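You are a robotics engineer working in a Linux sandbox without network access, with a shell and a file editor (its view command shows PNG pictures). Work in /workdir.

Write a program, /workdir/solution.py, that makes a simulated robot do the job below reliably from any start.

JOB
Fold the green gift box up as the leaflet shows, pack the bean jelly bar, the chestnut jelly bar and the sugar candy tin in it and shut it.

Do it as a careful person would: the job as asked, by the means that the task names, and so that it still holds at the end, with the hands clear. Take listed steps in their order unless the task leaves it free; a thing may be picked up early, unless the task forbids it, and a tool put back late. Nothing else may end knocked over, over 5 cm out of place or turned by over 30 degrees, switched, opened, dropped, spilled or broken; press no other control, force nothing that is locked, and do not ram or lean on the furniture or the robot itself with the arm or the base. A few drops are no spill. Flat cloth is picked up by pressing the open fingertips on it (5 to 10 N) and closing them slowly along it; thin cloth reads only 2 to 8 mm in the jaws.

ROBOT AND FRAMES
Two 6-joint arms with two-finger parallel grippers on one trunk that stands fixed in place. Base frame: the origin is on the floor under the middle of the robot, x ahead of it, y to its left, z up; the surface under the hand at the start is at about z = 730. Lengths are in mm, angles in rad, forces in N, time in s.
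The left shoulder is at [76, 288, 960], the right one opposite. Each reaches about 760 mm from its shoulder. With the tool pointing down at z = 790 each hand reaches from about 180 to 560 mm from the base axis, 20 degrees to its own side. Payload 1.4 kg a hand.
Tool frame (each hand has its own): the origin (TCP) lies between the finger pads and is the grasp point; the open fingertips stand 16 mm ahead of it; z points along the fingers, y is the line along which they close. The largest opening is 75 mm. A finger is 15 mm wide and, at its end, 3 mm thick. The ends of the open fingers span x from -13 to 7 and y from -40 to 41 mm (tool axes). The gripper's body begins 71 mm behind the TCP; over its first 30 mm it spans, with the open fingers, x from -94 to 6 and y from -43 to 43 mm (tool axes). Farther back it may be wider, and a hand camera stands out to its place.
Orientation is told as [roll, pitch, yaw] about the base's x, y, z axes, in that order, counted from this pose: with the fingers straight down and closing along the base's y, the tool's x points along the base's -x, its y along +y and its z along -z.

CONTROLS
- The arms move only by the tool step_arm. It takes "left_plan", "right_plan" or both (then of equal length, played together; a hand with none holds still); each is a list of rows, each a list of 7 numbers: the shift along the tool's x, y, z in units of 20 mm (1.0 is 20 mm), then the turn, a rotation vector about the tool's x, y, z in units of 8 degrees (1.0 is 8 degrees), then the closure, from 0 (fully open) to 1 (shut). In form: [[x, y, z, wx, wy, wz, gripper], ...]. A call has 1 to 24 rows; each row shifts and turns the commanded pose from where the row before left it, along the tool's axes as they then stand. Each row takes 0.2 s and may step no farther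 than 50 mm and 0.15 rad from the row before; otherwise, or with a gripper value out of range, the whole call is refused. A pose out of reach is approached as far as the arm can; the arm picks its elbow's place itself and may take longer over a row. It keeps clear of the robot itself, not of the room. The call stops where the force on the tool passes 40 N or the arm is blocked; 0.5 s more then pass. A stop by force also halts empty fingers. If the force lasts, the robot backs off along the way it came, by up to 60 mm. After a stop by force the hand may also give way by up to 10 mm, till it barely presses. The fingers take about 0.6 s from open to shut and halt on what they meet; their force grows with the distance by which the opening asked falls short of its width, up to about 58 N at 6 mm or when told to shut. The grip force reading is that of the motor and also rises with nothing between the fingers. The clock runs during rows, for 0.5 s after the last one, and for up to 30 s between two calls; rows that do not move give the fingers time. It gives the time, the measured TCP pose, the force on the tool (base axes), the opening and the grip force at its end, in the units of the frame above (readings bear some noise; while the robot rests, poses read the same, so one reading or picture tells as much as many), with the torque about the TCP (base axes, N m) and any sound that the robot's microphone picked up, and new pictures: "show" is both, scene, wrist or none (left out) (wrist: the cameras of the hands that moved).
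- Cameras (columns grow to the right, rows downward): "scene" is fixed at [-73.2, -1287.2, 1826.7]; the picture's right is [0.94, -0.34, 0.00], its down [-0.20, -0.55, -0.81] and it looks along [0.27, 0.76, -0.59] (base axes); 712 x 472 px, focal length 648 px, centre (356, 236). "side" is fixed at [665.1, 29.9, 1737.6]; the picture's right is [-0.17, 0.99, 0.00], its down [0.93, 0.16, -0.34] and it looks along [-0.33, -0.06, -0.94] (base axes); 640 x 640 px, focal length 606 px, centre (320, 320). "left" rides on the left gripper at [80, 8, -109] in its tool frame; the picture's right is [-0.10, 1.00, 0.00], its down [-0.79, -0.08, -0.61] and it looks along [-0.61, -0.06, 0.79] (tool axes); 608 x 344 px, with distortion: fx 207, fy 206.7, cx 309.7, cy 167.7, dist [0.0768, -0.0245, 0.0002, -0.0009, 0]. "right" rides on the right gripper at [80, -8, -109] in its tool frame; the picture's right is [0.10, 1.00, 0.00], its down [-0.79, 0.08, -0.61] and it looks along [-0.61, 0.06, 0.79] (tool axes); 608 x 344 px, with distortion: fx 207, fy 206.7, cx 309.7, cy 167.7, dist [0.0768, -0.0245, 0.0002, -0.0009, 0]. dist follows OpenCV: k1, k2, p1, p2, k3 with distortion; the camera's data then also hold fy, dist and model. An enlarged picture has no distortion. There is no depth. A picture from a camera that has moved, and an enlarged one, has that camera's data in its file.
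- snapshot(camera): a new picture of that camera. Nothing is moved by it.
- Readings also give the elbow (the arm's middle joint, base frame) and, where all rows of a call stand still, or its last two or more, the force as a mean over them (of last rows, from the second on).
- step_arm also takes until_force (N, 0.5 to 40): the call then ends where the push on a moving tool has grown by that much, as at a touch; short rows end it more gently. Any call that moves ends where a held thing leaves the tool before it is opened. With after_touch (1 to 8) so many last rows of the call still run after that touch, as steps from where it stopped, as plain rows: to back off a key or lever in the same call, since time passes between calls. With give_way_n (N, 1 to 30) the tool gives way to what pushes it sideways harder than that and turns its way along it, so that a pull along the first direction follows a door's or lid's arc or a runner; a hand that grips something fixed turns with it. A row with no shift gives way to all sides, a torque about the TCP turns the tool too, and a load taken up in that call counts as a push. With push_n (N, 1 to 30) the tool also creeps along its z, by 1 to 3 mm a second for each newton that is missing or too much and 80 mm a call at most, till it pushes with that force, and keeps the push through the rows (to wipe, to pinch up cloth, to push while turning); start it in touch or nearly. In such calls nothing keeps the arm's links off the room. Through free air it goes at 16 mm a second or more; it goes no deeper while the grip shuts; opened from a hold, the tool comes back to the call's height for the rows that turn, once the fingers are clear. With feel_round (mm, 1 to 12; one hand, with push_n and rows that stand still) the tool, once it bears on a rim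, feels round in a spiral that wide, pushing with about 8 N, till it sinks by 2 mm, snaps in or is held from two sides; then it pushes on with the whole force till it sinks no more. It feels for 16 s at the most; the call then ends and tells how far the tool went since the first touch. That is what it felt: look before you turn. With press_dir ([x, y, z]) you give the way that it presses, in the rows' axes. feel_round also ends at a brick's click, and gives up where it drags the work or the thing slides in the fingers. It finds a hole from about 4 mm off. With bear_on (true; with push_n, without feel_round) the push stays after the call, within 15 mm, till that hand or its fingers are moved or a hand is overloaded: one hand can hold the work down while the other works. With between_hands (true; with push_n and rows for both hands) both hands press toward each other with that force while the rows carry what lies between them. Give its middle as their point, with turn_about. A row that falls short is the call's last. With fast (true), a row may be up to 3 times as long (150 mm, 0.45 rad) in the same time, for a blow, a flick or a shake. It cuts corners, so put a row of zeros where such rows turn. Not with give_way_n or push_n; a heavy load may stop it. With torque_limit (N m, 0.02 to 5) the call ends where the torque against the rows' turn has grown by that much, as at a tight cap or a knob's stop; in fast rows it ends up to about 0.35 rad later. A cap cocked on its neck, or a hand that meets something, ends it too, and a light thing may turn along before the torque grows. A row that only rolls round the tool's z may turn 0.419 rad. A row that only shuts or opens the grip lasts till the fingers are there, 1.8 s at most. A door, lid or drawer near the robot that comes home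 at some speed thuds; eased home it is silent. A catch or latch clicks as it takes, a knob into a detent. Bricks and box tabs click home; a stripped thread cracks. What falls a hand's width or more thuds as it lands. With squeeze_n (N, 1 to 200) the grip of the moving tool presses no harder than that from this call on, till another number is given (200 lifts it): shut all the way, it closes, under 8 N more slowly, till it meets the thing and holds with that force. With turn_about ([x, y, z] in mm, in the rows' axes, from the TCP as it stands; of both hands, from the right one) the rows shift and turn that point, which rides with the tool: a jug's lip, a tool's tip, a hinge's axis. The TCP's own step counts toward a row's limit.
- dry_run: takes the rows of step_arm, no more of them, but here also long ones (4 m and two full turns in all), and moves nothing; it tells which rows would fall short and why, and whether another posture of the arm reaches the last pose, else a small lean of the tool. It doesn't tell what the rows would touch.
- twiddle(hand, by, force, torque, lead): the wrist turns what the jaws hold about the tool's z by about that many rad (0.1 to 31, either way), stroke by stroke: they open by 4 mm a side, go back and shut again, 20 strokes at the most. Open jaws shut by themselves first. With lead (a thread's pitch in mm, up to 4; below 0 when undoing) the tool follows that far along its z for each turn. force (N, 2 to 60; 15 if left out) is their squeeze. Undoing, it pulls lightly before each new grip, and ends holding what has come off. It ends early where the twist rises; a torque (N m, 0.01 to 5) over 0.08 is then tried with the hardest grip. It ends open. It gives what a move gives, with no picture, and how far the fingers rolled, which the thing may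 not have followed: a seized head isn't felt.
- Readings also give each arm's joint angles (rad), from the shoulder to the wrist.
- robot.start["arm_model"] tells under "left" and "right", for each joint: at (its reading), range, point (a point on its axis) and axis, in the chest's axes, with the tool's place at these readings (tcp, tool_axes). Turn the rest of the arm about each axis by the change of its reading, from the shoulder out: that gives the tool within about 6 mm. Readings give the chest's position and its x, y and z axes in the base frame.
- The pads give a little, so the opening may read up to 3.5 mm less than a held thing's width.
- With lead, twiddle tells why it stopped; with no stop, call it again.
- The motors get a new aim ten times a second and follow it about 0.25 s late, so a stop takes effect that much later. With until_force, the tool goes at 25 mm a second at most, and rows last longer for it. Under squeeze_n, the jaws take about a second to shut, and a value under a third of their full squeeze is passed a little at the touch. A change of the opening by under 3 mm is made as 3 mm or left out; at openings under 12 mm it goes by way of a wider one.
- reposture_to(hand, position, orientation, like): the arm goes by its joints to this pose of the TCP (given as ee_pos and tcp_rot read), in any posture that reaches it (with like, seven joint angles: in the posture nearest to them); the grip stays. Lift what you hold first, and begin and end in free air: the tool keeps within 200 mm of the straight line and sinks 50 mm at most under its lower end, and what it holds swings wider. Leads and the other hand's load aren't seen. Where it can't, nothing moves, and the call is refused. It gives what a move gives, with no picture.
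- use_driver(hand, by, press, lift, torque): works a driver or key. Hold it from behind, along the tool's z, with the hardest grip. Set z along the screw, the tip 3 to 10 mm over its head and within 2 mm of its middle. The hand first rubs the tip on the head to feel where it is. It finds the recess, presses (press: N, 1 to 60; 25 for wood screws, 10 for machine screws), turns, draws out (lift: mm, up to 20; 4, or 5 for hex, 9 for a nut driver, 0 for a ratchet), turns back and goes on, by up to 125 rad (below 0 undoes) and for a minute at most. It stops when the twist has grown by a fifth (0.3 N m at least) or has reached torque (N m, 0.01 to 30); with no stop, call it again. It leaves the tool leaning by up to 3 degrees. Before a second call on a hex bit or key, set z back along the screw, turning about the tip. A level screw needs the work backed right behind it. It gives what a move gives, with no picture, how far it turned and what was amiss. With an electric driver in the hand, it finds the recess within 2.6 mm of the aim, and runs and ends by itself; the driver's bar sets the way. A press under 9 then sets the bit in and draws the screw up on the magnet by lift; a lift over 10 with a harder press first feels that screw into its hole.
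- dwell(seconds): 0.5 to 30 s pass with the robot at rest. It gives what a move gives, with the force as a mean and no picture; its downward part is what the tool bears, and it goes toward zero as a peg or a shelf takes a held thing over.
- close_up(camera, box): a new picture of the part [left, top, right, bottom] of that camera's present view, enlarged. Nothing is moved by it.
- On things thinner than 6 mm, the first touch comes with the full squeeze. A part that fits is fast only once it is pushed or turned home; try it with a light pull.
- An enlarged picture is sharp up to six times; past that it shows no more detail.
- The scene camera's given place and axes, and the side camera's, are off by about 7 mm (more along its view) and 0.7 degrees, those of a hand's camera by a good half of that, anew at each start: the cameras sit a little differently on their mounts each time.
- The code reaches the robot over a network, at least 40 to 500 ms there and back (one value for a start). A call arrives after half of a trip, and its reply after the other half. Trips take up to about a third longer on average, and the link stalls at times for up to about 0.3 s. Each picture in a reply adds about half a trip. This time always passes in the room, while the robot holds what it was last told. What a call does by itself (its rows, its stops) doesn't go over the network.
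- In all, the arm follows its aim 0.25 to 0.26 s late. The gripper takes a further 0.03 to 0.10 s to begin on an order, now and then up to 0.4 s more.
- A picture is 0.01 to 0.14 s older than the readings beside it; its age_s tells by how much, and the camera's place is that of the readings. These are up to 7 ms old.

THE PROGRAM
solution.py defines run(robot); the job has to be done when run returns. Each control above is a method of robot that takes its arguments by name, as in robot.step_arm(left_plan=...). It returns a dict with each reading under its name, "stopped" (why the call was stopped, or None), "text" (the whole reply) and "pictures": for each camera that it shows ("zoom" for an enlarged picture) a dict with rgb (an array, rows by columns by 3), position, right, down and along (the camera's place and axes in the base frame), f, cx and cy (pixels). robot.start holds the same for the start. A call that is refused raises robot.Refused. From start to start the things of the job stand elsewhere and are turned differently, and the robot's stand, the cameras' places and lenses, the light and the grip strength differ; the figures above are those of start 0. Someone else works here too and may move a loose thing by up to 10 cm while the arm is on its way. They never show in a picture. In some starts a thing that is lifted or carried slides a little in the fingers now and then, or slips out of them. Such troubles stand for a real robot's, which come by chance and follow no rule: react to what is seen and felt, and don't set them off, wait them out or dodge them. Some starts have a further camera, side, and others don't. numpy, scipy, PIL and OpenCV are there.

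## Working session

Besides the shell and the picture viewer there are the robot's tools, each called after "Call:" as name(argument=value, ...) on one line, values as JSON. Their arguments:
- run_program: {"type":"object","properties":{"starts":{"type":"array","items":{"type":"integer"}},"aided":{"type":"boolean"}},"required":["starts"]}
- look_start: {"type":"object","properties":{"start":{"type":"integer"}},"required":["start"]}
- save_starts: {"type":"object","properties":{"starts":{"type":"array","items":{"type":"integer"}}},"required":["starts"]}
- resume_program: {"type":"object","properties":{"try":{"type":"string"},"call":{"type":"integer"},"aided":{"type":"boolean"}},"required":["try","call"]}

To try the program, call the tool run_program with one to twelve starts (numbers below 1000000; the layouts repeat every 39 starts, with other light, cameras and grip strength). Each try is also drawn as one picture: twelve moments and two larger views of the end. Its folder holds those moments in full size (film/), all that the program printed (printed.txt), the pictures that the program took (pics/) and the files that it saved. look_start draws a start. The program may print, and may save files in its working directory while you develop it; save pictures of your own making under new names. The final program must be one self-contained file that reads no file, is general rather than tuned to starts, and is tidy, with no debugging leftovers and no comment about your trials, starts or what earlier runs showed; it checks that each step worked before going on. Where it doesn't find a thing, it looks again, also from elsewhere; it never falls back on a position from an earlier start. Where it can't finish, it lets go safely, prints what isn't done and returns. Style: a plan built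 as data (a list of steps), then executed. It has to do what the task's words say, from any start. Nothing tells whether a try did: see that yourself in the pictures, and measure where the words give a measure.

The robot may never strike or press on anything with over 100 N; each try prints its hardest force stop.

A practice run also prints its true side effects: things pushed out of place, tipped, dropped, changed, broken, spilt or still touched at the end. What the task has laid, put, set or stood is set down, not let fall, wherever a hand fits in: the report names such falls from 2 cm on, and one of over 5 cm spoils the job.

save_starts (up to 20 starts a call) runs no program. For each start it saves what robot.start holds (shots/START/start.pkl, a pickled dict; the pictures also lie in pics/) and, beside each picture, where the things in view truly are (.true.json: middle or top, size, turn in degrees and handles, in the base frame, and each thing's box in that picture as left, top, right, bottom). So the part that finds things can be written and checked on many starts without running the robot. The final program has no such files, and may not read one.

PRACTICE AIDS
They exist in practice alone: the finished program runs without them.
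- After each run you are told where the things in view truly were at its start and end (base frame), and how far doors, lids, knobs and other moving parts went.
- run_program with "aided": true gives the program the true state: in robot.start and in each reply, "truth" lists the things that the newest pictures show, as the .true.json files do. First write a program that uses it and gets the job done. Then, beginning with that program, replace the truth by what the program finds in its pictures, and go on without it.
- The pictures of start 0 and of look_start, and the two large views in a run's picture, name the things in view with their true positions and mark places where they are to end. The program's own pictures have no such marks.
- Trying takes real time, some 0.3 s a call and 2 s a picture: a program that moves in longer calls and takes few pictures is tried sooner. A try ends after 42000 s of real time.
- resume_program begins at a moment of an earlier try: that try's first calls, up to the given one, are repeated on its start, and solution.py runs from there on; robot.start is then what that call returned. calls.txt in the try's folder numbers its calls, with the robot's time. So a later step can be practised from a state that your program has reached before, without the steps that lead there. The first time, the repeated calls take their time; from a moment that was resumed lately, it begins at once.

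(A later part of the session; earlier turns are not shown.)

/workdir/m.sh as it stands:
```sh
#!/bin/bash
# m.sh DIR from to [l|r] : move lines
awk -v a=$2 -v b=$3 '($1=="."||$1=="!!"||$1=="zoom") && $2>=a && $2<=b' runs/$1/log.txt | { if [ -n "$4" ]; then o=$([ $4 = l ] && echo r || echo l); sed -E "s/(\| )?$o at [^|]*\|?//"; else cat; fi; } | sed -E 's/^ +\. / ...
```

```bash
cd /workdir; cat src/d_vision.py src/c_blank.py; cat dev/all.py
```

```text
# ---------------------------------------------------------------- seeing the blank

def balanced(rgb):
    """The picture without its colour cast, taking the table's mat for grey."""
    for tolerance in (0.35, 0.15):
        pixels = rgb[::4, ::4].reshape(-1, 3)
        grey = pixels[pixels.min(1) > np.maximum(50, (1 - tolerance) * pixels.max(1))]
        if len(grey) > 100:
            rgb = rgb / np.median(grey / grey.mean(1, keepdims=True), 0)
    return rgb


def contrast(a, b):
    return (a - b) / (a + b + 12)


def tints(red, green, blue):
    """How strongly each pixel has the colours of the sweets."""
    ruddy = contrast((red + blue) / 2, green)
    deep = cv2.GaussianBlur(0.4 * (red - green) + green - blue - 0.05 * (red + green), (0, 0), 1.0) > 1
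    deep = cv2.dilate((deep & (ruddy > 0.1)).astype(np.uint8), np.ones((5, 5)))
    bluish = cv2.GaussianBlur(blue - green - 0.26 * (red - green), (0, 0), 1.5) > 0
    return {"red": ruddy * ~bluish, "pink": ruddy * (1 - deep), "yellow": contrast(np.minimum(red, green), blue)}


class View:
    """A picture freed of distortion, with its camera's frame and the part of it that shows the room."""

    def __init__(self, picture):
        rgb = picture["rgb"]
        self.focal = vec(picture["f"], picture.get("fy") or picture["f"])
        self.centre = vec(picture["cx"], picture["cy"])
        self.camera = camera_frame(picture)
        self.clear = np.ones(rgb.shape[:2], np.float32)
        if picture.get("dist") is not None:
            K = np.vstack([np.c_[np.diag(self.focal), self.centre], [0, 0, 1]])
            maps = cv2.initUndistortRectifyMap(K, vec(*picture["dist"]), None, K, rgb.shape[1::-1], cv2.CV_32FC1)
            rgb, self.clear = (cv2.remap(image, *maps, cv2.INTER_LINEAR) for image in (rgb, self.clear))
        self.clear = cv2.erode(self.clear, np.ones((5, 5), np.uint8), borderValue=0)
        self.rgb = balanced(cv2.GaussianBlur(rgb.astype(np.float32), (0, 0), 0.7))
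        red, green, blue = cv2.split(self.rgb)
        self.excess, self.green = green - red, contrast(green, red)
        self.tints = tints(red, green, blue)
        self.doubt = vec(0.7, 0.7, 0.7, 0.003, 0.003, 0.003)

    def project(self, points):
        return points[..., :2] / np.maximum(points[..., 2:], 5) * self.focal + self.centre

    def pixels(self, points):
        return self.project(carry(inverse(self.camera), points))

    def rays(self, pixels):
        return np.c_[(pixels - self.centre) / self.focal, np.ones(len(pixels))]

    def hide(self, piece, margin):
        """Mask a convex thing, given by its corners in the base frame."""
        points = carry(inverse(self.camera), piece)
        if points[:, 2].max() > 5:
            hull = cv2.convexHull(self.project(points).astype(np.int32))
            cv2.fillConvexPoly(self.clear, hull, 0)
            cv2.polylines(self.clear, [hull], True, 0, 2 * margin)


def sample(image, pixels):
    grid = pixels.astype(np.float32).reshape(len(pixels), -1, 2)
    values = cv2.remap(image, grid[..., 0], grid[..., 1], cv2.INTER_LINEAR)
    return values.reshape(pixels.shape[:-1] + image.shape[2:])


def card_depth(frames, rays):
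    """The depth of the nearest green face along each ray; frames are in camera axes."""
    depth = np.full(len(rays), np.inf)
    for name, T in frames.items():
        eye, directions = inverse(T)[:3, 3], rays @ T[:3, :3]
        reach = ((CARD if eye[2] > CARD / 2 else 0) - eye[2]) / (directions[:, 2] + 1e-12)
        hit = (reach > 0) & inside(PANELS[name][3], eye[:2] + reach[:, None] * directions[:, :2])
        depth = np.where(hit, np.minimum(depth, reach), depth)
    return depth


Edges = namedtuple("Edges", "panel point normal offset found")


def match_edges(view, camera, frames, reach, chosen=slice(None)):
    """Wherever the green should end, at a brown rim or against the room, by how many pixels that is off."""
    frames = {name: inverse(camera) @ T for name, T in frames.items()}
    index = np.arange(len(EDGE_PANEL))[chosen].repeat(2)
    panel, cut = EDGE_PANEL[index], EDGE_CUT[index]
    stack, parent = np.array([frames[name] for name in NAMES])[[panel, PARENTS[panel]], :3]
    across, outward = stack[:, :, 2], np.einsum("nij,nj->ni", stack[:, :, :2], EDGE_NORMAL[index])
    middle = np.einsum("nij,nj->ni", stack[:, :, :2], EDGE_PLACE[index]) + across * CARD / 2 + stack[:, :, 3]
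    aside = unit(np.cross(np.cross(outward, across), middle)) * np.resize((1, -1), (len(index), 1))
    rim = np.sign(dot(outward, middle)) * dot(across, aside)
    point = middle + CARD / 2 * np.where(cut[:, None], np.sign(rim)[:, None] * across, aside)
    pixel, normal = view.project(point), unit(aside[:, :2] / view.focal)
    rays = np.vstack([view.rays(pixel + shift * normal) for shift in (-3, 1, 3.5)])
    before, here, beyond = card_depth(frames, rays).reshape(3, -1) - point[:, 2]
    rimmed = cut & (dot(outward, middle) < 0) & (np.abs(rim) * CARD * view.focal[0] > 1.5 * point[:, 2])
    grazing = np.minimum(*(np.abs(dot(axis, unit(middle))) for axis in (across, parent[:, :, 2]))) < 0.15
    shows = ((point[:, 2] > 20) & np.isfinite(before) & (here > -2) & (cut | ~grazing)
             & (np.minimum(sample(view.clear, pixel - 3 * normal), sample(view.clear, pixel + 3 * normal)) > 0.99)
             & (np.isinf(np.minimum(here, beyond)) | rimmed & (np.maximum(before, beyond) > 8)))
    steps = np.arange(-reach - 2, reach + 2.1, 0.5)
    line = pixel[:, None] + steps[:, None] * normal[:, None]
    excess, green, clear = (sample(image, line) for image in (view.excess, view.green, view.clear))
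    drop = excess[:, 2:-6] - excess[:, 6:-2]
    ends = ((green[:, :-8] > 0.13) & (np.minimum(green[:, 6:-2], green[:, 8:]) < 0.65 * green[:, :-8])
            & (drop > 3) & (np.minimum(clear[:, :-8], clear[:, 8:]) > 0.99))
    ends = ends[:, 1:-1] & (drop[:, 1:-1] >= np.maximum(drop[:, :-2], drop[:, 2:]))
    steps = steps[5:-5]
    rows, best = np.arange(len(ends)), np.where(ends, np.abs(steps), np.inf).argmin(1)
    a, b, c = (drop[rows, best + k] for k in range(3))
    offset = steps[best] + 0.25 * (a - c) / np.minimum(a - 2 * b + c, -1e-6)
    return Edges(*(values[shows] for values in (panel, point, normal, offset, ends[rows, best])))


CARRIED_BY = np.array([[crease in lineage(name) for crease in CREASES] for name in NAMES])
Fit = namedtuple("Fit", "box folds cameras weights hits misses")


def fit_blank(views, box, folds, box_doubt, fold_doubt, reaches):
    """Fit the box's place, its folds and small camera errors to the edges in the views."""
    doubt = np.concatenate([box_doubt, np.radians(fold_doubt)] + [view.doubt for view in views])
    change = np.zeros(len(doubt))

    def state():
        moved = frame(box[:3, 3] + change[:3], turn(change[3:6]) @ box[:3, :3])
        bent = {name: folds[name] + np.degrees(d) for name, d in zip(CREASES, change[6:20])}
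        return moved, bent, [view.camera @ frame(d[:3], turn(d[3:]))
                             for view, d in zip(views, change[20:].reshape(-1, 6))]

    for reach in reaches:
        moved, bent, cameras = state()
        frames = panel_frames(moved, bent)
        pivots = np.array([carry(frames[name], PANELS[name][1]) for name in CREASES])
        axes = np.array([frames[name][:3, :3] @ PANELS[name][2] for name in CREASES])
        matches = [match_edges(view, camera, frames, reach) for view, camera in zip(views, cameras)]
        blocks = []
        for k, (view, camera, edges) in enumerate(zip(views, cameras, matches)):
            point = edges.point[edges.found]
            slope = edges.normal[edges.found] * view.focal / point[:, 2:]
            slope = np.c_[slope, -(slope * point[:, :2]).sum(1) / point[:, 2]]
            place, pull = carry(camera, point), slope @ camera[:3, :3].T
            block = np.zeros((len(point), len(change)))
            block[:, :6] = np.c_[pull, np.cross(place - moved[:3, 3], pull)]
            block[:, 6:20] = ((np.cross(axes, place[:, None] - pivots) * pull[:, None]).sum(2)
                              * CARRIED_BY[edges.panel[edges.found]])
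            block[:, 20 + 6 * k:26 + 6 * k] = -np.c_[slope, np.cross(point, slope)]
            blocks.append(block)
        J, offset = np.vstack(blocks), np.concatenate([edges.offset[edges.found] for edges in matches])
        step, scale = np.zeros(len(change)), max(0.5, reach / 5)
        for spread in (4 * scale, 2 * scale, scale, scale):
            weight = 0.1 / (spread ** 2 + (offset - J @ step) ** 2)
            weights = J.T @ (J * weight[:, None])
            step = np.linalg.solve(weights + np.diag(doubt ** -2), J.T @ (weight * offset) - change / doubt ** 2)
        change += step
    panel = np.concatenate([edges.panel for edges in matches])
    close = np.concatenate([edges.found & (np.abs(edges.offset) < 1.2) for edges in matches])
    hits, misses = (np.bincount(panel[which], minlength=len(NAMES)) for which in (close, ~close))
    return Fit(*state(), weights, hits, misses)


def likeliest_folds(views, box, folds, guesses):
    """The folds, changed by that guess with which the edges that move agree best with the views."""
    if not guesses:
        return folds
    chosen = CARRIED_BY[:, [CREASES.index(crease) for crease in guesses[0]]].any(1)[EDGE_PANEL]

    def merit(bent):
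        matches = [match_edges(view, view.camera, panel_frames(box, bent), 4, chosen) for view in views]
        return sum(np.where(m.found, 1 - np.abs(m.offset) / 2, -1.5).sum() for m in matches)

    return max(({**folds, **guess} for guess in guesses), key=merit)


# ---------------------------------------------------------------- calibration

FINGER_BACK = [(11, 3.9), (5, 4.8), (-2, 6.2), (-10, 7.7), (-20, 11.7), (-30, 16.0), (-40, 20.3), (-48, 23.5)]


def finger_marks(arm, views):
    """Rays to the outline of the open fingers, with the tool points and directions that they measure."""
    image = np.mean([view.rgb[..., 1] + view.excess for view in views], 0)
    marks = [(vec(6, s * (JAWS / 2 + thick), z), vec(0, s, 0)) for s in (-1, 1) for z, thick in FINGER_BACK]
    marks += [(vec(5, s * (JAWS / 2 + 1.5), 17.3), vec(0, 0, 1)) for s in (-1, 1)]
    steps, found = np.arange(-7, 7, 0.1), []
    for point, direction in marks:
        line = views[0].project(carry(inverse(arm.mount()), point + steps[:, None] * direction))
        profile = cv2.GaussianBlur(sample(image, line), (1, 0), sigmaX=0.1, sigmaY=4).ravel()
        found.append((point, line[5 + np.argmax(profile[10:] - profile[:-10])], direction))
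    return found


def calibrate(arms, sightings, box, marks):
    """Find both arms' errors and the box's place from camera poses measured against the flat blank."""
    doubt = np.r_[np.radians([1, 0.7, 0.8, 4, 2.5, 2.5]), 20, 8, 8, 4, 4, 4, np.radians([0.3] * 3)]
    doubt = np.r_[doubt, doubt, 100, 100, 1]

    def placed(x):
        return frame(box[:3, 3] + (x[30], x[31], 0), turn([0, 0, x[32]]) @ box[:3, :3])

    def residuals(x):
        errors = dict(zip(HANDS, (x[:15], x[15:30])))
        parts = []
        for view, relative, root in sightings:
            arm, e = arms[view.hand], errors[view.hand]
            slip = inverse(placed(x) @ relative) @ arm.tool(view.joints, e) @ arm.mount(e)
            parts.append(root @ np.r_[slip[:3, 3], rotvec(slip[:3, :3])])
        for view, found in marks:
            to_camera = inverse(arms[view.hand].mount(errors[view.hand]))
            point, pixel, direction = (np.array(column) for column in zip(*found))
            along = np.where(direction[:, 2:] > 0, (0, 1, 0), (0, 0, -1) + 0.35 * direction)
            seen = view.project(carry(to_camera, point))
            normal = unit((view.project(carry(to_camera, point + along)) - seen)[:, ::-1] * (1, -1))
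            parts.append(((pixel - seen) * normal).sum(1) / 0.4)
        return np.concatenate(parts + [x / doubt])

    start = np.r_[arms["left"].errors, arms["right"].errors, 0, 0, 0]
    result = least_squares(residuals, start, x_scale=doubt, loss="soft_l1", f_scale=2, max_nfev=30)
    arms["left"].errors, arms["right"].errors = result.x[:15], result.x[15:30]
    misfit = np.linalg.norm(result.fun[:6 * len(sightings)].reshape(-1, 6), axis=1)
    return placed(result.x), misfit


# ---------------------------------------------------------------- the table from above

CELL = 4.0
MAP_X, MAP_Y = np.meshgrid(np.arange(40, 1000, CELL), np.arange(-620, 800, CELL), indexing="ij")
FLAT = dict.fromkeys(CREASES, 0.0)
SEATED = dict.fromkeys(("wall top", "inner wall", "left side", "right side", "left front ear", "right front ear"), 90.0)
FIXED = np.full(20, 1e-5)


def from_above(view, image, height):
    """An image of the view laid out on a level plane over the table."""
    points = carry(inverse(view.camera), np.dstack([MAP_X, MAP_Y, np.full_like(MAP_X, TABLE + height)]))
    return sample(image, np.where(points[..., 2:] > 20, view.project(points), -9))


def search_blank(view, folds=FLAT):
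    """The likeliest places of the blank, folded like that, in one view, best first."""
    seen = from_above(view, np.where(view.green > 0.13, 1, -1).astype(np.float32) * view.clear, CARD)
    if seen.max() <= 0:
        return []
    sight = vec(np.median(MAP_X[seen > 0]), np.median(MAP_Y[seen > 0]), TABLE) - view.camera[:3, 3]
    outlines = [carry(T, np.pad(PANELS[name][3], ((0, 0), (0, 1)))) for name, T in panel_frames(frame(), folds).items()]
    half, places = 66, []
    seen = np.pad(seen, half)
    for yaw in range(0, 360, 6):
        shape = np.zeros((2 * half + 1,) * 2, np.float32)
        for points in outlines:
            outline = ((points @ rz(yaw).T)[:, :2] - points[:, 2:] * sight[:2] / sight[2]) / CELL + half
            cv2.fillPoly(shape, [np.round(outline[:, ::-1]).astype(np.int32)], 1)
        scores = cv2.matchTemplate(seen, 2 * shape - cv2.dilate(shape, np.ones((11, 11))), cv2.TM_CCORR)
        cell = np.unravel_index(scores.argmax(), scores.shape)
        places.append((scores[cell], frame((MAP_X[cell], MAP_Y[cell], TABLE), rz(yaw))))
    peaks = [place for k, place in enumerate(places) if place[0] >= max(places[k - 1][0], places[k - 59][0])]
    return [box for _, box in sorted(peaks, key=lambda place: -place[0])[:3]]


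def sight_blank(view, boxes):
    """The camera's pose against the flat blank and that pose's weight, or None where no guess fits."""
    view.doubt = vec(20, 20, 20, 0.08, 0.08, 0.08)
    reaches = (30, 24, 20, 16, 12, 8, 6, 4, 3, 3)
    fit = max((fit_blank([view], box, FLAT, FIXED[:6], FIXED[6:], reaches) for box in boxes),
              key=lambda fit: fit.hits.sum() - fit.misses.sum(), default=None)
    if fit is None or fit.hits.sum() < max(70, 4 * fit.misses.sum()):
        return None
    spread = np.linalg.inv(fit.weights[20:, 20:] + np.diag(view.doubt ** -2)) + np.diag([0.4 ** 2] * 3 + [0.002 ** 2] * 3)
    return view, inverse(fit.box) @ fit.cameras[0], np.linalg.cholesky(np.linalg.inv(spread)).T


def trusted(fit):
    return fit.hits.sum() > max(150, 1.6 * fit.misses.sum())


def track_blank(views, box, folds, guesses, firm):
    """Fit the blank where it was, else near there, else wherever the first view shows its shape; then seek panels that stray."""
    def refine(box, folds):
        return fit_blank(views, box, folds, vec(6, 6, 0.5, 0.004, 0.004, 0.06), [0.5 if name in firm else 4 for name in CREASES],
                         (10, 7, 5, 3, 3))

    def attempt(box, wide):
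        if wide:
            box = fit_blank(views, box, folds, vec(30, 30, 0.1, 1e-3, 1e-3, 0.3), np.ones(len(CREASES)), (30, 24, 18, 12, 8, 5)).box
        fit = refine(box, likeliest_folds(views, box, folds, guesses))
        return refine(level(fit.box), likeliest_folds(views, fit.box, fit.folds, guesses))

    def merit(fit):
        return fit.hits.sum() - fit.misses.sum()

    fits = [attempt(level(box), False)]
    if fits[0].hits.sum() < 4 * fits[0].misses.sum():
        fits.append(attempt(level(box), True))
    if not any(map(trusted, fits)):
        fits += [attempt(guess, True) for guess in search_blank(views[0], folds)]
    fit = max(fits, key=merit)
    for index, name in enumerate(CREASES, 1):
        if name not in firm and fit.misses[index] > 6 + fit.hits[index] / 2:
            swings = [{name: fit.folds[name] + change} for change in range(-36, 37, 4)]
            fit = max(fit, refine(level(fit.box), likeliest_folds(views, fit.box, fit.folds, swings)), key=merit)
    return fit


# ---------------------------------------------------------------- the blank
# Box frame: origin on the table under the middle of the floor panel, u toward the lid, v to the left.

CARD = 3.0


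def mirrored(half):
    return half + [(u, -v) for u, v in reversed(half)]


def blank_panels():
    """name -> (parent, point on the crease, axis about which it folds up, outline)"""
    panels = {
        "floor": (None, (0, 0), (0, 1), mirrored([(-59.1, 81.5), (59.2, 81.5)])),
        "front wall": ("floor", (-59.1, 0), (0, 1), mirrored([(-100, 83), (-59.1, 83)])),
        "wall top": ("front wall", (-100, 0), (0, 1), mirrored([(-106.9, 78.8), (-100, 79.2)])),
        "inner wall": ("wall top", (-106.9, 0), (0, 1), mirrored(
            [(-146.3, 27), (-149.3, 30), (-149.3, 60), (-146.3, 63.5), (-146.3, 75.7), (-106.9, 78.8)])),
        "back wall": ("floor", (59.2, 0), (0, -1), mirrored([(59.2, 81.5), (100, 81.5)])),
        "lid": ("back wall", (100, 0), (0, -1), mirrored([(100, 77), (208.7, 77)])),
        "lid flap": ("lid", (208.7, 0), (0, -1), mirrored([(208.7, 72.2), (241.3, 60.8)])),
    }
    for name, s in HANDS.items():
        pairs = {
            " side": ("floor", (0, 81.5), (s, 0), [(-55.8, 81.5), (-55.8, 122.7), (55.8, 122.7), (55.8, 81.5)]),
            " front ear": (name + " side", (-55.8, 100), (0, 1),
                           [(-55.8, 84.8), (-109, 84.8), (-109, 110.2), (-89.8, 120.5), (-55.8, 120.5)]),
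            " back ear": (name + " side", (55.8, 100), (0, -1),
                          [(55.8, 120.5), (84.4, 120.5), (103.9, 110.3), (103.9, 84.8), (55.8, 84.8)]),
            " lid wing": ("lid", (150, 77), (s, 0),
                          [(107.3, 77), (108, 83.2), (111.2, 88.5), (119.5, 96.8), (130.2, 103.7),
                           (142.8, 110), (189, 110), (202.4, 77)]),
        }
        for part, (parent, (u, v), axis, outline) in pairs.items():
            panels[name + part] = (parent, (u, s * v), axis, [(a, s * b) for a, b in outline])
    return {name: (parent, vec(*point, CARD / 2), vec(*axis, 0), np.array(outline, float))
            for name, (parent, point, axis, outline) in panels.items()}


PANELS = blank_panels()
NAMES = list(PANELS)
CREASES = NAMES[1:]
PARENTS = np.array([NAMES.index(panel[0] or "floor") for panel in PANELS.values()])


def lineage(name):
    return [] if name == "floor" else [name] + lineage(PANELS[name][0])


def panel_frames(box, folds):
    """Where each panel's flat coordinates lie, given the box's frame and the folds in degrees."""
    frames = {"floor": box}
    for name in CREASES:
        parent, point, axis, _ = PANELS[name]
        frames[name] = frames[parent] @ about(point, turn(axis * np.radians(folds[name])))
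    return frames


def blank_edges(spacing=3.0):
    """Points along the panels' edges: their panels, flat places and outward normals, and whether they are cut or creased."""
    rows = []
    for index, name in enumerate(NAMES):
        outline = PANELS[name][3]
        for a, b in zip(outline, np.roll(outline, -1, 0)):
            count = int(np.linalg.norm(b - a) / spacing)
            if count < 2:
                continue
            points = a + np.outer((np.arange(count) + 0.5) / count, b - a)
            normal = unit(vec(a[1] - b[1], b[0] - a[0]))
            if inside(outline, (a + b)[None] / 2 + 0.5 * normal)[0]:
                normal = -normal
            joined = np.array([inside(panel[3], points + 0.5 * normal) for panel in PANELS.values()]).T
            rows += [(index, point, normal, not row.any()) for point, row in zip(points, joined) if not row[:index].any()]
    return map(np.array, zip(*rows))


EDGE_PANEL, EDGE_PLACE, EDGE_NORMAL, EDGE_CUT = blank_edges()
MIDDLE = vec(46, 0, 0)


@lru_cache(maxsize=None)
def panel_cloud(name):
    grid = corners(np.arange(-148, 242, 6), np.arange(-120, 121, 6), [CARD / 2])
    return grid[inside(PANELS[name][3], grid[:, :2])]


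def blank_cloud(box, folds):
    """Points all over the card."""
    return np.vstack([carry(T, panel_cloud(name)) for name, T in panel_frames(box, folds).items()])


def between(start, goal):
    """Poses of the flat blank as its middle goes straight from one pose to the other and it turns evenly."""
    a, b, twist = carry(start, MIDDLE), carry(goal, MIDDLE), wrap(yaw_of(goal) - yaw_of(start))
    count = 2 + int(max(abs(twist) / 8, np.linalg.norm(b - a) / 25))
    return [frame(a + (b - a) * t, rz(yaw_of(start) + twist * t)) @ frame(-MIDDLE) for t in np.linspace(0, 1, count)]


def slide_spots(poses, front):
    """A spot on the blank for each hand that stays on the table, within reach and apart from the other in all poses."""
    spots = corners(np.arange(-130, 231, 20), np.arange(-100, 101, 20), [CARD])
    spots = spots[np.any([inside(panel[3], spots[:, :2]) for panel in PANELS.values()], 0)
                  & (np.linalg.norm(spots[:, None, :2] - EDGE_PLACE[EDGE_CUT], axis=2).min(1) > 14)]
    places = np.array([carry(pose, spots)[:, :2] for pose in poses])
    ahead = np.minimum(places[..., 0] - 280, 4 * (places[..., 0] - front - 20))
    ease = [np.minimum(500 - np.linalg.norm(places - (30, 245 * s), axis=2), ahead).min(0) for s in HANDS.values()]
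    apart = (places[:, :, None, 1] - places[:, None, :, 1]).min(0) - 70
    span = np.linalg.norm(spots[:, None] - spots, axis=2)
    score = np.minimum(np.minimum(ease[0][:, None], ease[1]), np.minimum(apart, 30)) + np.minimum(span, 230) / 4
    return spots[list(np.unravel_index(score.argmax(), score.shape))]



ZOOMS=('shut',)
def run(robot):
    stages(begin(robot))
```

```bash
cd /workdir; ./m.sh 073_start16 408 440; echo; ./s.py 073_start4 450 520; ls runs/073_start16 | tail -30
```

```text
410 l at [-61 -5 38] aim [-55 0 45] f[1 0 -15] F[0 1 12] g0
 zoom 412 ([393.0, 77.0, 732.0], -82.0, 0) LFE90 LS89 RS90 RW92 FW89 WT86 RFE90 IW93 LW96 FLAP56
414 r at [8 2 69] aim [7 0 71] f[-1 0 -3] F[0 0 3] g69 | l at [-62 -4 38] aim [-55 0 45] f[1 0 -15] F[0 0 12] g0
 zoom 415 ([393.0, 77.0, 731.0], -82.0, 0) LFE90 RBE91 LBE90 FW89 WT86 RFE90 IW93 BW91 LW96 LID63 FLAP56
416 r at [5 3 29] aim [2 0 30] f[0 0 -2] F[2 1 1] g69 | l at [-61 -1 97] aim [-60 0 92] f[0 0 0] F[0 2 -1] g0
 zoom 417 ([393.0, 77.0, 731.0], -82.0, 0) LS89 RBE91 RW92 LBE90 FW89 WT86 IW93 BW91 LW96 LID62 FLAP56
418 l at [-47 -2 80] aim [-49 0 76] f[4 0 -1] F[-3 0 1] g0 | r at [-2 3 34] aim [2 0 30] f[-3 0 -1] F[2 1 1] g69
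 zoom 419 ([393.0, 78.0, 731.0], -82.0, 0) LFE90 RBE91 LBE90 FW89 WT86 RFE90 IW93 BW89 LW96 LID62 FLAP82
420 l at [-40 0 81] aim [-43 0 71] f[4 0 0] F[-4 0 2] g0 | r at [0 2 34] aim [2 0 30] f[-4 0 -1] F[3 -1 -1] g69
 zoom 421 ([393.0, 78.0, 731.0], -82.0, 0) LFE90 RBE91 LBE90 FW89 WT86 RFE90 IW93 BW84 LW96 LID68 FLAP92
422 l at [-48 1 59] aim [-49 0 48] f[4 0 0] F[-4 -1 2] g0 | r at [3 2 35] aim [2 0 30] f[-3 0 -4] F[5 -1 4] g69
 zoom 423 ([393.0, 78.0, 731.0], -82.0, 0) LFE90 RBE89 LBE89 FW89 WT86 RFE90 IW93 BW85 LW95 LID78 FLAP84
424 l at [-79 0 71] aim [-80 0 66] f[0 0 0] F[1 1 -2] g0 | r at [6 2 36] aim [2 0 30] f[0 0 -5] F[3 -1 7] g69
 zoom 425 ([393.0, 78.0, 731.0], -82.0, 0) LFE90 RBE89 LBE89 FW89 WT86 RFE90 IW93 BW85 LW95 LID78 FLAP83
426 r at [9 1 46] aim [2 0 30] f[0 0 -12] F[4 -2 18] g69
 zoom 427 ([393.0, 78.0, 731.0], -82.0, 0) LFE90 RBE89 LBE89 FW89 WT86 RFE90 IW93 BW85 LW95 LID78 FLAP83
429 r at [4 1 33] aim [2 0 30] f[0 0 0] F[1 -3 1] g69
 zoom 430 ([393.0, 78.0, 731.0], -82.0, 0) LFE90 RBE90 RW92 LBE90 FW89 WT86 IW93 BW87 LW95 LID80 FLAP26
431 r at [69 1 76] aim [67 0 75] f[0 0 0] F[0 0 0] g69
 zoom 432 ([393.0, 78.0, 731.0], -82.0, 0) LFE90 RW92 LBE88 FW89 WT86 RFE90 IW93 BW77 LW95 LID63 FLAP26
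 zoom 436 ([393.0, 78.0, 731.0], -82.0, 0) LFE90 RBE90 RW92 LBE88 FW89 WT86 IW93 BW51 LW95 LID50 FLAP27

073_start4 
shut box @453 zoom 457 [428, 103, 731], 258, 0) RW98 RS90 FLAP58 RFE90 LW91 IW99 FW89 LS88 WT80 LFE90 zoom 460 [428, 103, 731], 258, 0) RBE92 LID65 BW91 FLAP58 RFE90 LW91 LBE91 IW99 FW90 WT80 LFE91 zoom 462 [428, 103, 731], 258, 0) RW98 RBE92 LID65 BW91 FLAP58 LW91 LBE91 IW99 FW89 WT80 LFE90 zoom 464 [428, 103, 731], 258, 0) RBE92 LID65 BW88 FLAP92 RFE90 LW91 LBE91 IW99 FW89 WT80 LFE90 zoom 466 [428, 103, 731], 258, 0) RBE92 LID66 BW87 FLAP106 RFE90 LW91 LBE91 IW99 FW89 WT80 LFE90 zoom 468 [428, 103, 731], 258, 0) RBE89 LID85 BW86 FLAP91 RFE90 LW90 LBE89 IW99 FW89 WT80 LFE90 zoom 470 [427, 102, 731], 258, 0) RW97 RBE89 LID92 BW87 FLAP87 LW90 LBE89 IW99 FW89 WT80 LFE90 zoom 472 [427, 102, 731], 258, 0) RW97 RBE89 LID96 BW87 FLAP83 LW90 LBE90 IW99 FW89 WT80 LFE90 zoom 475 [428, 103, 731], 258, 0) RW97 RBE89 LID96 BW87 FLAP83 RFE90 LBE90 IW99 FW89 WT80 LFE90 zoom 477 [428, 103, 731], 258, 0) RBE89 LID96 BW87 FLAP83 RFE90 LW90 LBE90 IW99 FW89 WT80 LFE90 |480 442/137 [421 103] -102 BW87 LID82(96) FLAP65(83)
shut box @480 zoom 483 [428, 103, 731], 258, 0) RW97 RBE89 LID96 BW87 FLAP83 RFE90 LBE90 IW99 FW90 WT80 LFE90 zoom 485 [428, 103, 731], 258, 0) RW97 RBE89 LID96 BW87 FLAP83 RFE90 LBE90 IW99 FW91 WT80 LFE90 zoom 487 [428, 103, 731], 258, 0) RW97 RBE89 LID96 BW87 FLAP83 RFE90 LBE89 IW99 FW89 WT80 LFE90 zoom 489 [431, 112, 731], 258, 0) RBE89 LID96 BW87 FLAP83 RFE90 LW90 LBE89 IW99 FW89 WT80 LFE90 zoom 491 [432, 115, 731], 258, 0) RBE89 LID96 BW87 FLAP83 RFE90 LW90 LBE89 IW99 FW89 WT80 LFE90 zoom 493 [432, 115, 731], 258, 0) RW97 RBE89 LID96 BW87 FLAP83 RFE90 LBE89 IW99 FW89 WT80 LFE90 zoom 495 [431, 114, 731], 258, 0) RW97 RBE89 LID96 BW87 FLAP83 RFE90 LBE89 IW99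 FW89 WT80 LFE90 zoom 497 [431, 114, 731], 258, 0) RW97 RBE89 LID96 BW87 FLAP83 RFE90 LBE89 IW99 FW89 WT80 LFE90 zoom 500 [431, 114, 731], 258, 0) RW97 RBE89 LID96 BW87 FLAP83 RFE90 LBE89 IW99 FW89 WT80 LFE90 zoom 502 [431, 114, 731], 258, 0) RW97 RBE89 LID96 BW87 FLAP83 RFE90 LBE89 IW99 FW89 WT80 LFE90 |505 339/74 [428 113] -102 LID92(96) FLAP69(83) END @505 t1489 zoom 506 [431, 114, 731], 258, 0) RW97 LID96 RS90 BW87 FLAP83 RFE90 LBE89 IW99 FW89 WT80 LFE90
v_073.pkl
v_081.pkl
v_090.pkl
v_099.pkl
v_119.pkl
v_130.pkl
v_155.pkl
v_165.pkl
v_175.pkl
v_185.pkl
v_195.pkl
v_208.pkl
v_221.pkl
v_245.pkl
v_255.pkl
v_264.pkl
v_277.pkl
v_292.pkl
v_308.pkl
v_321.pkl
v_334.pkl
v_344.pkl
v_357.pkl
v_366.pkl
v_374.pkl
v_383.pkl
v_391.pkl
v_400.pkl
v_408.pkl
v_435.pkl
```

```bash
cd /workdir; for d in 072_start3 072_start9 072_start18 072_start11 073_start9 073_start10 073_start2 073_start5 073_start4; do n=$(./s.py $d | grep -m1 "^shut" | grep -oE "@[0-9]+" | head -1 | tr -d @); echo "== $d $n"; ./m.sh $d $n $((n+28)) | sed -E 's/ (LFE|RFE|LBE|RBE|LS|RS|LW|RW|FW|WT|IW)[0-9]+//g; s/ \(\[.*\), [-0-9.]+, 0\)//; s/\(\[[^)]*\)//' | awk 'NR>=5 && NR<=16' | tr '\n' ' ' | sed -E 's/ +zoom [0-9]+//g; s/ g[0-9]+//g; s/ F\[[^]]*\]//g; s/ f\[[^]]*\]//g; s/(FLAP[0-9]+|BW[0-9]+|LID[0-9]+) ([0-9]{3} )/\1\n\2/g'; echo; done; grep -h -i "heard" runs/073_start9/log.txt | cut -c1-200 | head; cat dev/harness.py
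```

```text
== 072_start3 421
429 r at [4 -1 27] aim [2 0 30] | l at [-59 -2 84] aim [-58 0 86]  BW91 LID64 FLAP74
431 l at [-44 -4 72] aim [-49 0 76] | r at [-2 -1 32] aim [2 0 30]  BW90 LID62 FLAP106
433 l at [-38 -3 72] aim [-43 0 72] | r at [-2 -1 34] aim [2 0 30]  BW90 LID61 FLAP123
435 l at [-43 -2 50] aim [-49 0 48] | r at [-1 -1 32] aim [2 0 30]  BW91 LID74 FLAP124
437 l at [-81 0 66] aim [-80 0 66] | r at [9 -1 17] aim [2 0 30]  BW87 LID94 FLAP85
439 r at [12 -2 24] aim [2 0 30]  BW88 LID95 FLAP84 
== 072_start9 

== 072_start18 

== 072_start11 478
486 r at [5 0 26] aim [2 0 30] | l at [-59 -1 82] aim [-57 0 83]  BW91 LID66 FLAP80
488 l at [-45 -2 77] aim [-49 0 76] | r at [-2 -1 33] aim [2 0 30]  BW90 LID62 FLAP98
490 l at [-39 -2 74] aim [-43 0 72] | r at [-3 -1 36] aim [2 0 30]  BW91 LID59 FLAP118
492 l at [-44 -2 50] aim [-49 0 48] | r at [-2 -1 32] aim [2 0 30]  BW91 LID74 FLAP122
494 l at [-80 -1 65] aim [-80 0 66] | r at [10 0 16] aim [2 0 30]  BW87 LID95 FLAP84
496 r at [12 -2 24] aim [2 0 30]  BW88 LID95 FLAP84 
== 073_start9 442
450 r at [4 1 27] aim [2 0 30] | l at [-61 -3 88] aim [-59 0 90]  BW91 LID63 FLAP61
452 l at [-46 -1 76] aim [-49 0 76] | r at [-1 1 32] aim [2 0 30]  BW89 LID62 FLAP92
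454 l at [-41 -2 76] aim [-43 0 71] | r at [-1 0 33] aim [2 0 30]  BW88 LID63 FLAP103
456 l at [-46 0 55] aim [-49 0 48] | r at [1 0 26] aim [2 0 30]  BW86 LID83 FLAP91
458 l at [-79 0 66] aim [-80 0 66] | r at [8 0 18] aim [2 0 30]  BW87 LID91 FLAP88
460 r at [9 0 21] aim [2 0 30]  BW87 LID96 FLAP83 
== 073_start10 464
472 r at [5 1 27] aim [2 0 30] | l at [-61 -2 89] aim [-59 0 91]  FLAP56 LID63 BW91
474 l at [-46 -2 75] aim [-49 0 76] | r at [-1 0 32] aim [2 0 30]  FLAP93 LID63 BW89
476 l at [-40 -2 72] aim [-43 0 71] | r at [-1 0 33] aim [2 0 30]  FLAP110 LID63 BW88
478 l at [-47 0 52] aim [-49 0 48] | r at [1 0 25] aim [2 0 30]  FLAP91 LID84 BW86
480 l at [-80 0 65] aim [-80 0 66] | r at [7 1 18] aim [2 0 30]  FLAP87 LID92 BW87
482 r at [12 0 23] aim [2 0 30]  FLAP83 LID96 BW87 
== 073_start2 432
440 r at [4 -1 26] aim [2 0 30] | l at [-59 0 87] aim [-59 0 87]  BW91 LID63 FLAP67
442 l at [-46 0 77] aim [-49 0 76] | r at [-1 -1 32] aim [2 0 30]  BW90 LID61 FLAP96
444 l at [-39 -1 75] aim [-43 0 71] | r at [-1 -1 34] aim [2 0 30]  BW90 LID60 FLAP115
446 l at [-45 -1 51] aim [-49 0 48] | r at [-1 -1 30] aim [2 0 30]  BW91 LID74 FLAP118
448 l at [-79 1 66] aim [-80 0 66] | r at [7 0 19] aim [2 0 30]  BW87 LID91 FLAP88
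450 r at [9 -1 23] aim [2 0 30]  BW89 LID95 FLAP85 
== 073_start5 403
411 r at [3 2 28] aim [2 0 30] | l at [-59 -2 89] aim [-59 0 90]  BW91 LID64 FLAP61
413 l at [-46 -1 75] aim [-49 0 76] | r at [0 -1 31] aim [2 0 30]  BW89 LID65 FLAP90
415 l at [-40 -1 75] aim [-43 0 71] | r at [1 -1 32] aim [2 0 30]  BW87 LID67 FLAP104
417 l at [-46 1 52] aim [-49 0 48] | r at [2 -1 26] aim [2 0 30]  BW86 LID85 FLAP91
419 l at [-78 0 64] aim [-80 0 66] | r at [8 1 20] aim [2 0 30]  BW87 LID91 FLAP88
421 r at [12 -1 24] aim [2 0 30]  BW87 LID96 FLAP83 
== 073_start4 453
461 r at [3 1 28] aim [2 0 30] | l at [-60 -2 90] aim [-60 0 92]  LID65 BW91 FLAP58
463 l at [-45 -2 74] aim [-49 0 76] | r at [-1 0 33] aim [2 0 30]  LID65 BW88 FLAP92
465 l at [-40 -2 73] aim [-43 0 71] | r at [0 0 32] aim [2 0 30]  LID66 BW87 FLAP106
467 l at [-45 1 53] aim [-49 0 48] | r at [2 0 27] aim [2 0 30]  LID85 BW86 FLAP91
469 l at [-79 1 66] aim [-80 0 66] | r at [5 1 20] aim [2 0 30]  LID92 BW87 FLAP87
471 r at [8 -2 24] aim [2 0 30]  LID96 BW87 FLAP83 
   !! 257 heard: click, click


# ---- dev harness
import os, pickle, base64, time, traceback
np.set_printoptions(precision=1,suppress=True,linewidth=200)
_log=open('log.txt','w')
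def log(*a): print(*a,file=_log,flush=True)
SHORT={'left side':'LS','right side':'RS','left front ear':'LFE','right front ear':'RFE','left back ear':'LBE','right back ear':'RBE','front wall':'FW','wall top':'WT','inner wall':'IW','back wall':'BW','lid':'LID','lid flap':'FLAP','left lid wing':'LW','right lid wing':'RW'}
STD=('t:','stops so far','left_','right_','left joints','right joints','chest','truth','picture','Picture')
ZOOM=False;JOB=None;ZOOMS=()
class Spy:
    n=0;truth={};fresh={}
    def __init__(s,r): s._r=r;s.start=r.start;s.Refused=r.Refused
    def __getattr__(s,k):
        def f(**kw):
            try: r=getattr(s._r,k)(**kw)
            except s.Refused as e: log('   !! refused',k,str(e)[:200]);raise
            if k!='dry_run': Spy.n+=1
            if k=='dry_run':
                if 'other arm' in r['text']: log('   dry',re.findall(r'short: row ([\d, ]+)',r['text']))
            elif k not in('snapshot','close_up'):
                for l in r['text'].split('\n'):
                    if not l.startswith(STD): log('   !!',Spy.n,l[:200])
            for t in r.get('truth') or []: Spy.truth[t['name']]=t;Spy.fresh[t['name']]=Spy.n
            return r
        return f
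def show(views,fit):
    ims=[]
    fr=panel_frames(fit.box,fit.folds)
    for v,c in zip(views,fit.cameras):
        im=cv2.resize(np.clip(v.rgb*1.25,0,255).astype(np.uint8),None,fx=2,fy=2,interpolation=cv2.INTER_CUBIC);e=match_edges(v,c,fr,3)
        for q,o in zip(v.project(e.point),e.found&(abs(e.offset)<1.2)): cv2.circle(im,tuple(np.round(q*2+.5).astype(int)),1,(255,255,0) if o else (255,0,0),-1)
        cv2.putText(im,str(Spy.n),(210,30),0,1,(255,0,255),2);ims.append(im[:560,200:1016])
    cv2.imwrite(f'look_{Spy.n:03d}.jpg',np.hstack(ims)[...,::-1])
    tr=lambda n:Spy.truth['green gift box '+n]['now'] if Spy.fresh.get('green gift box '+n,-9)>=Spy.n-len(views) else None
    b=Spy.truth.get('green gift box')
    log(f'  look {Spy.n} {fit.hits.sum()}/{fit.misses.sum()}',fit.box[:2,3].round(),round(yaw_of(fit.box)),b and f"d{(fit.box[:2,3]-b['centre'][:2]).round()}{wrap(yaw_of(fit.box)-b['yaw']-90):.0f} t{b['tilt']}",' '.join(f"{SHORT[n]}{a:.0f}"+(f"({tr(n):.0f})" if tr(n) is not None and abs(tr(n)-a)>2.5 else '') for n,a in fit.folds.items() if abs(a)>2.5 or abs(tr(n) or 0)>2.5))
def pack_views(views): return [{**v.__dict__,'rgb':np.clip(v.rgb+.5,0,255).astype(np.uint8),'excess':0,'green':0,'tints':0,'clear':v.clear>.99} for v in views]
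_track=track_blank
def track_blank(views,box,folds,guesses,firm):
    fit=_track(views,box,folds,guesses,firm);show(views,fit)
    import gzip;pickle.dump((box,pack_views(views),{n:t for n,t in Spy.truth.items()},folds,guesses),gzip.open(f'v_{Spy.n:03d}.pkl','wb',1))
    return fit
def where(job,h):
    r=job.rig;a=r.aims[h];I=inverse(job.box)
    return f"{h[0]} at {carry(I,carry(r.tool(h),a.point)).round()} aim {carry(I,a.place).round()} f{(I[:3,:3]@a.force).round()} F{(I[:3,:3]@r.reply[h+'_contact_force']).round()} g{r.gap(h):.0f}"
_move=Workplace.move
def move(self,speed,options=None,**paths):
    _move(self,speed,options,**paths)
    if speed<160:
        log('      .',Spy.n,' | '.join(where(self,h) for h in paths))
        if ZOOM: zoom(self)
Workplace.move=move
_notice=Workplace.notice
def notice(self,views,nearby=None):
    old=dict(self.sweets);_notice(self,views,nearby)
    if len(views)==1 and not os.path.exists(f'look_{Spy.n:03d}.jpg'): cv2.imwrite(f'look_{Spy.n:03d}.jpg',np.clip(views[0].rgb[...,::-1],0,255).astype(np.uint8))
    for name,p in self.sweets.items():
        t=Spy.truth.get(name)
        if p is not old.get(name): log('  sweet',Spy.n,name[:5],p[:2,3].round(),round(yaw_of(p)),'bench',carry(inverse(self.bench),p[:3,3])[:2].round(),t and ((p[:2,3]-t['centre'][:2]).round(),round(wrap(yaw_of(p)-t['yaw'],180)),t['tilt'],t['centre'][2]))
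        elif name==nearby: log('  sweet',Spy.n,name[:5],'UNSEEN')
Workplace.notice=notice
_init=Halted.__init__
def _halt(s,*a): _init(s,*a);log('   HALT',Spy.n,*a)
Halted.__init__=_halt
_take=take
def take(job,step):
    global ZOOM
    log(f"> {step.title} @{Spy.n} t{job.rig.reply['t']:.0f}");ck(job);ZOOM=step.title.startswith(ZOOMS)
    _take(job,step)
    if step.title=='find the box' and job.box is not None:
        log('  table',job.front,job.right,'leaflet',job.leaflet is not None and (job.leaflet[:2,3],round(yaw_of(job.leaflet))),'box',job.box[:2,3].round(),round(yaw_of(job.box)),'stations',[p[:2,3] for p in job.stations],[p[:2,3].round() for p in job.sweets.values()])
def ck(job):
    rig=dict(job.rig.__dict__)
    rig['arms']={h:dict(a.__dict__) for h,a in rig['arms'].items()};rig['aims']={h:tuple(a) for h,a in rig['aims'].items()};rig['reply']={k:v for k,v in rig['reply'].items() if k not in('pictures','truth')};rig.pop('robot')
    pickle.dump((Spy.n,rig,{k:v for k,v in job.__dict__.items() if k!='rig'}),open(f'ck_{Spy.n:03d}.pkl','wb'))
def begin(robot):
    if not CK: job=Job(Spy(robot));job.stage=0;return job
    import zlib
    Spy.n,rig,d=pickle.loads(zlib.decompress(base64.b64decode(CK)))
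    sp=Spy(robot);sp.start=dict(rig['reply'],pictures={h:dict(position=[0,0,0],right=[1,0,0],down=[0,1,0],along=[0,0,1]) for h in HANDS})
    job=Job(sp);job.__dict__.update(d)
    for h,a in rig.pop('arms').items(): job.rig.arms[h].__dict__.update(a)
    rig['aims']={h:Aim(*a) for h,a in rig['aims'].items()};job.rig.__dict__.update(rig)
    if type(robot).__name__=='Mock': robot.attach(job)
    return job
def stages(job,last=99):
    try:
        for job.stage in range(job.stage,min(last+1,len(PLAN))):
            f=complete(job,PLAN[job.stage])
            if f: log('FAILED',f.title);print('FAILED',f.title);break
    except Exception: log(traceback.format_exc());print('CRASH')
    ck(job);log(f"END @{Spy.n} t{job.rig.reply['t']:.0f}")
    if job.box is not None: zoom(job)
_cams={}
def zoom(job,cam='scene',at=(0,0,30),half=170):
    if cam not in _cams: _cams[cam]=View(job.rig.robot.snapshot(camera=cam)['pictures'][cam])
    v=_cams[cam];P=carry(job.box,at);uv=v.pixels(P);k=half*v.focal[0]/carry(inverse(v.camera),P)[2];H,W=v.clear.shape
    r=job.rig.robot.close_up(camera=cam,box=[int(max(0,uv[0]-k)),int(max(0,uv[1]-k*.7)),int(min(W,uv[0]+k)),int(min(H,uv[1]+k*.7))])
    im=r['pictures']['zoom']['rgb'][...,::-1].copy();cv2.putText(im,str(Spy.n),(10,30),0,1,(255,0,255),2);cv2.imwrite(f'look_{Spy.n:03d}.jpg',im)
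    b=Spy.truth.get('green gift box')
    log('  zoom',Spy.n,b and (b['centre'],b['yaw']+90,b['tilt']),' '.join(f"{SHORT[n[15:]]}{t['now']:.0f}" for n,t in Spy.truth.items() if abs(t.get('now',0))>1.5 and Spy.fresh[n]==Spy.n))
ang=lambda n:Spy.truth['green gift box '+n]['now']
```

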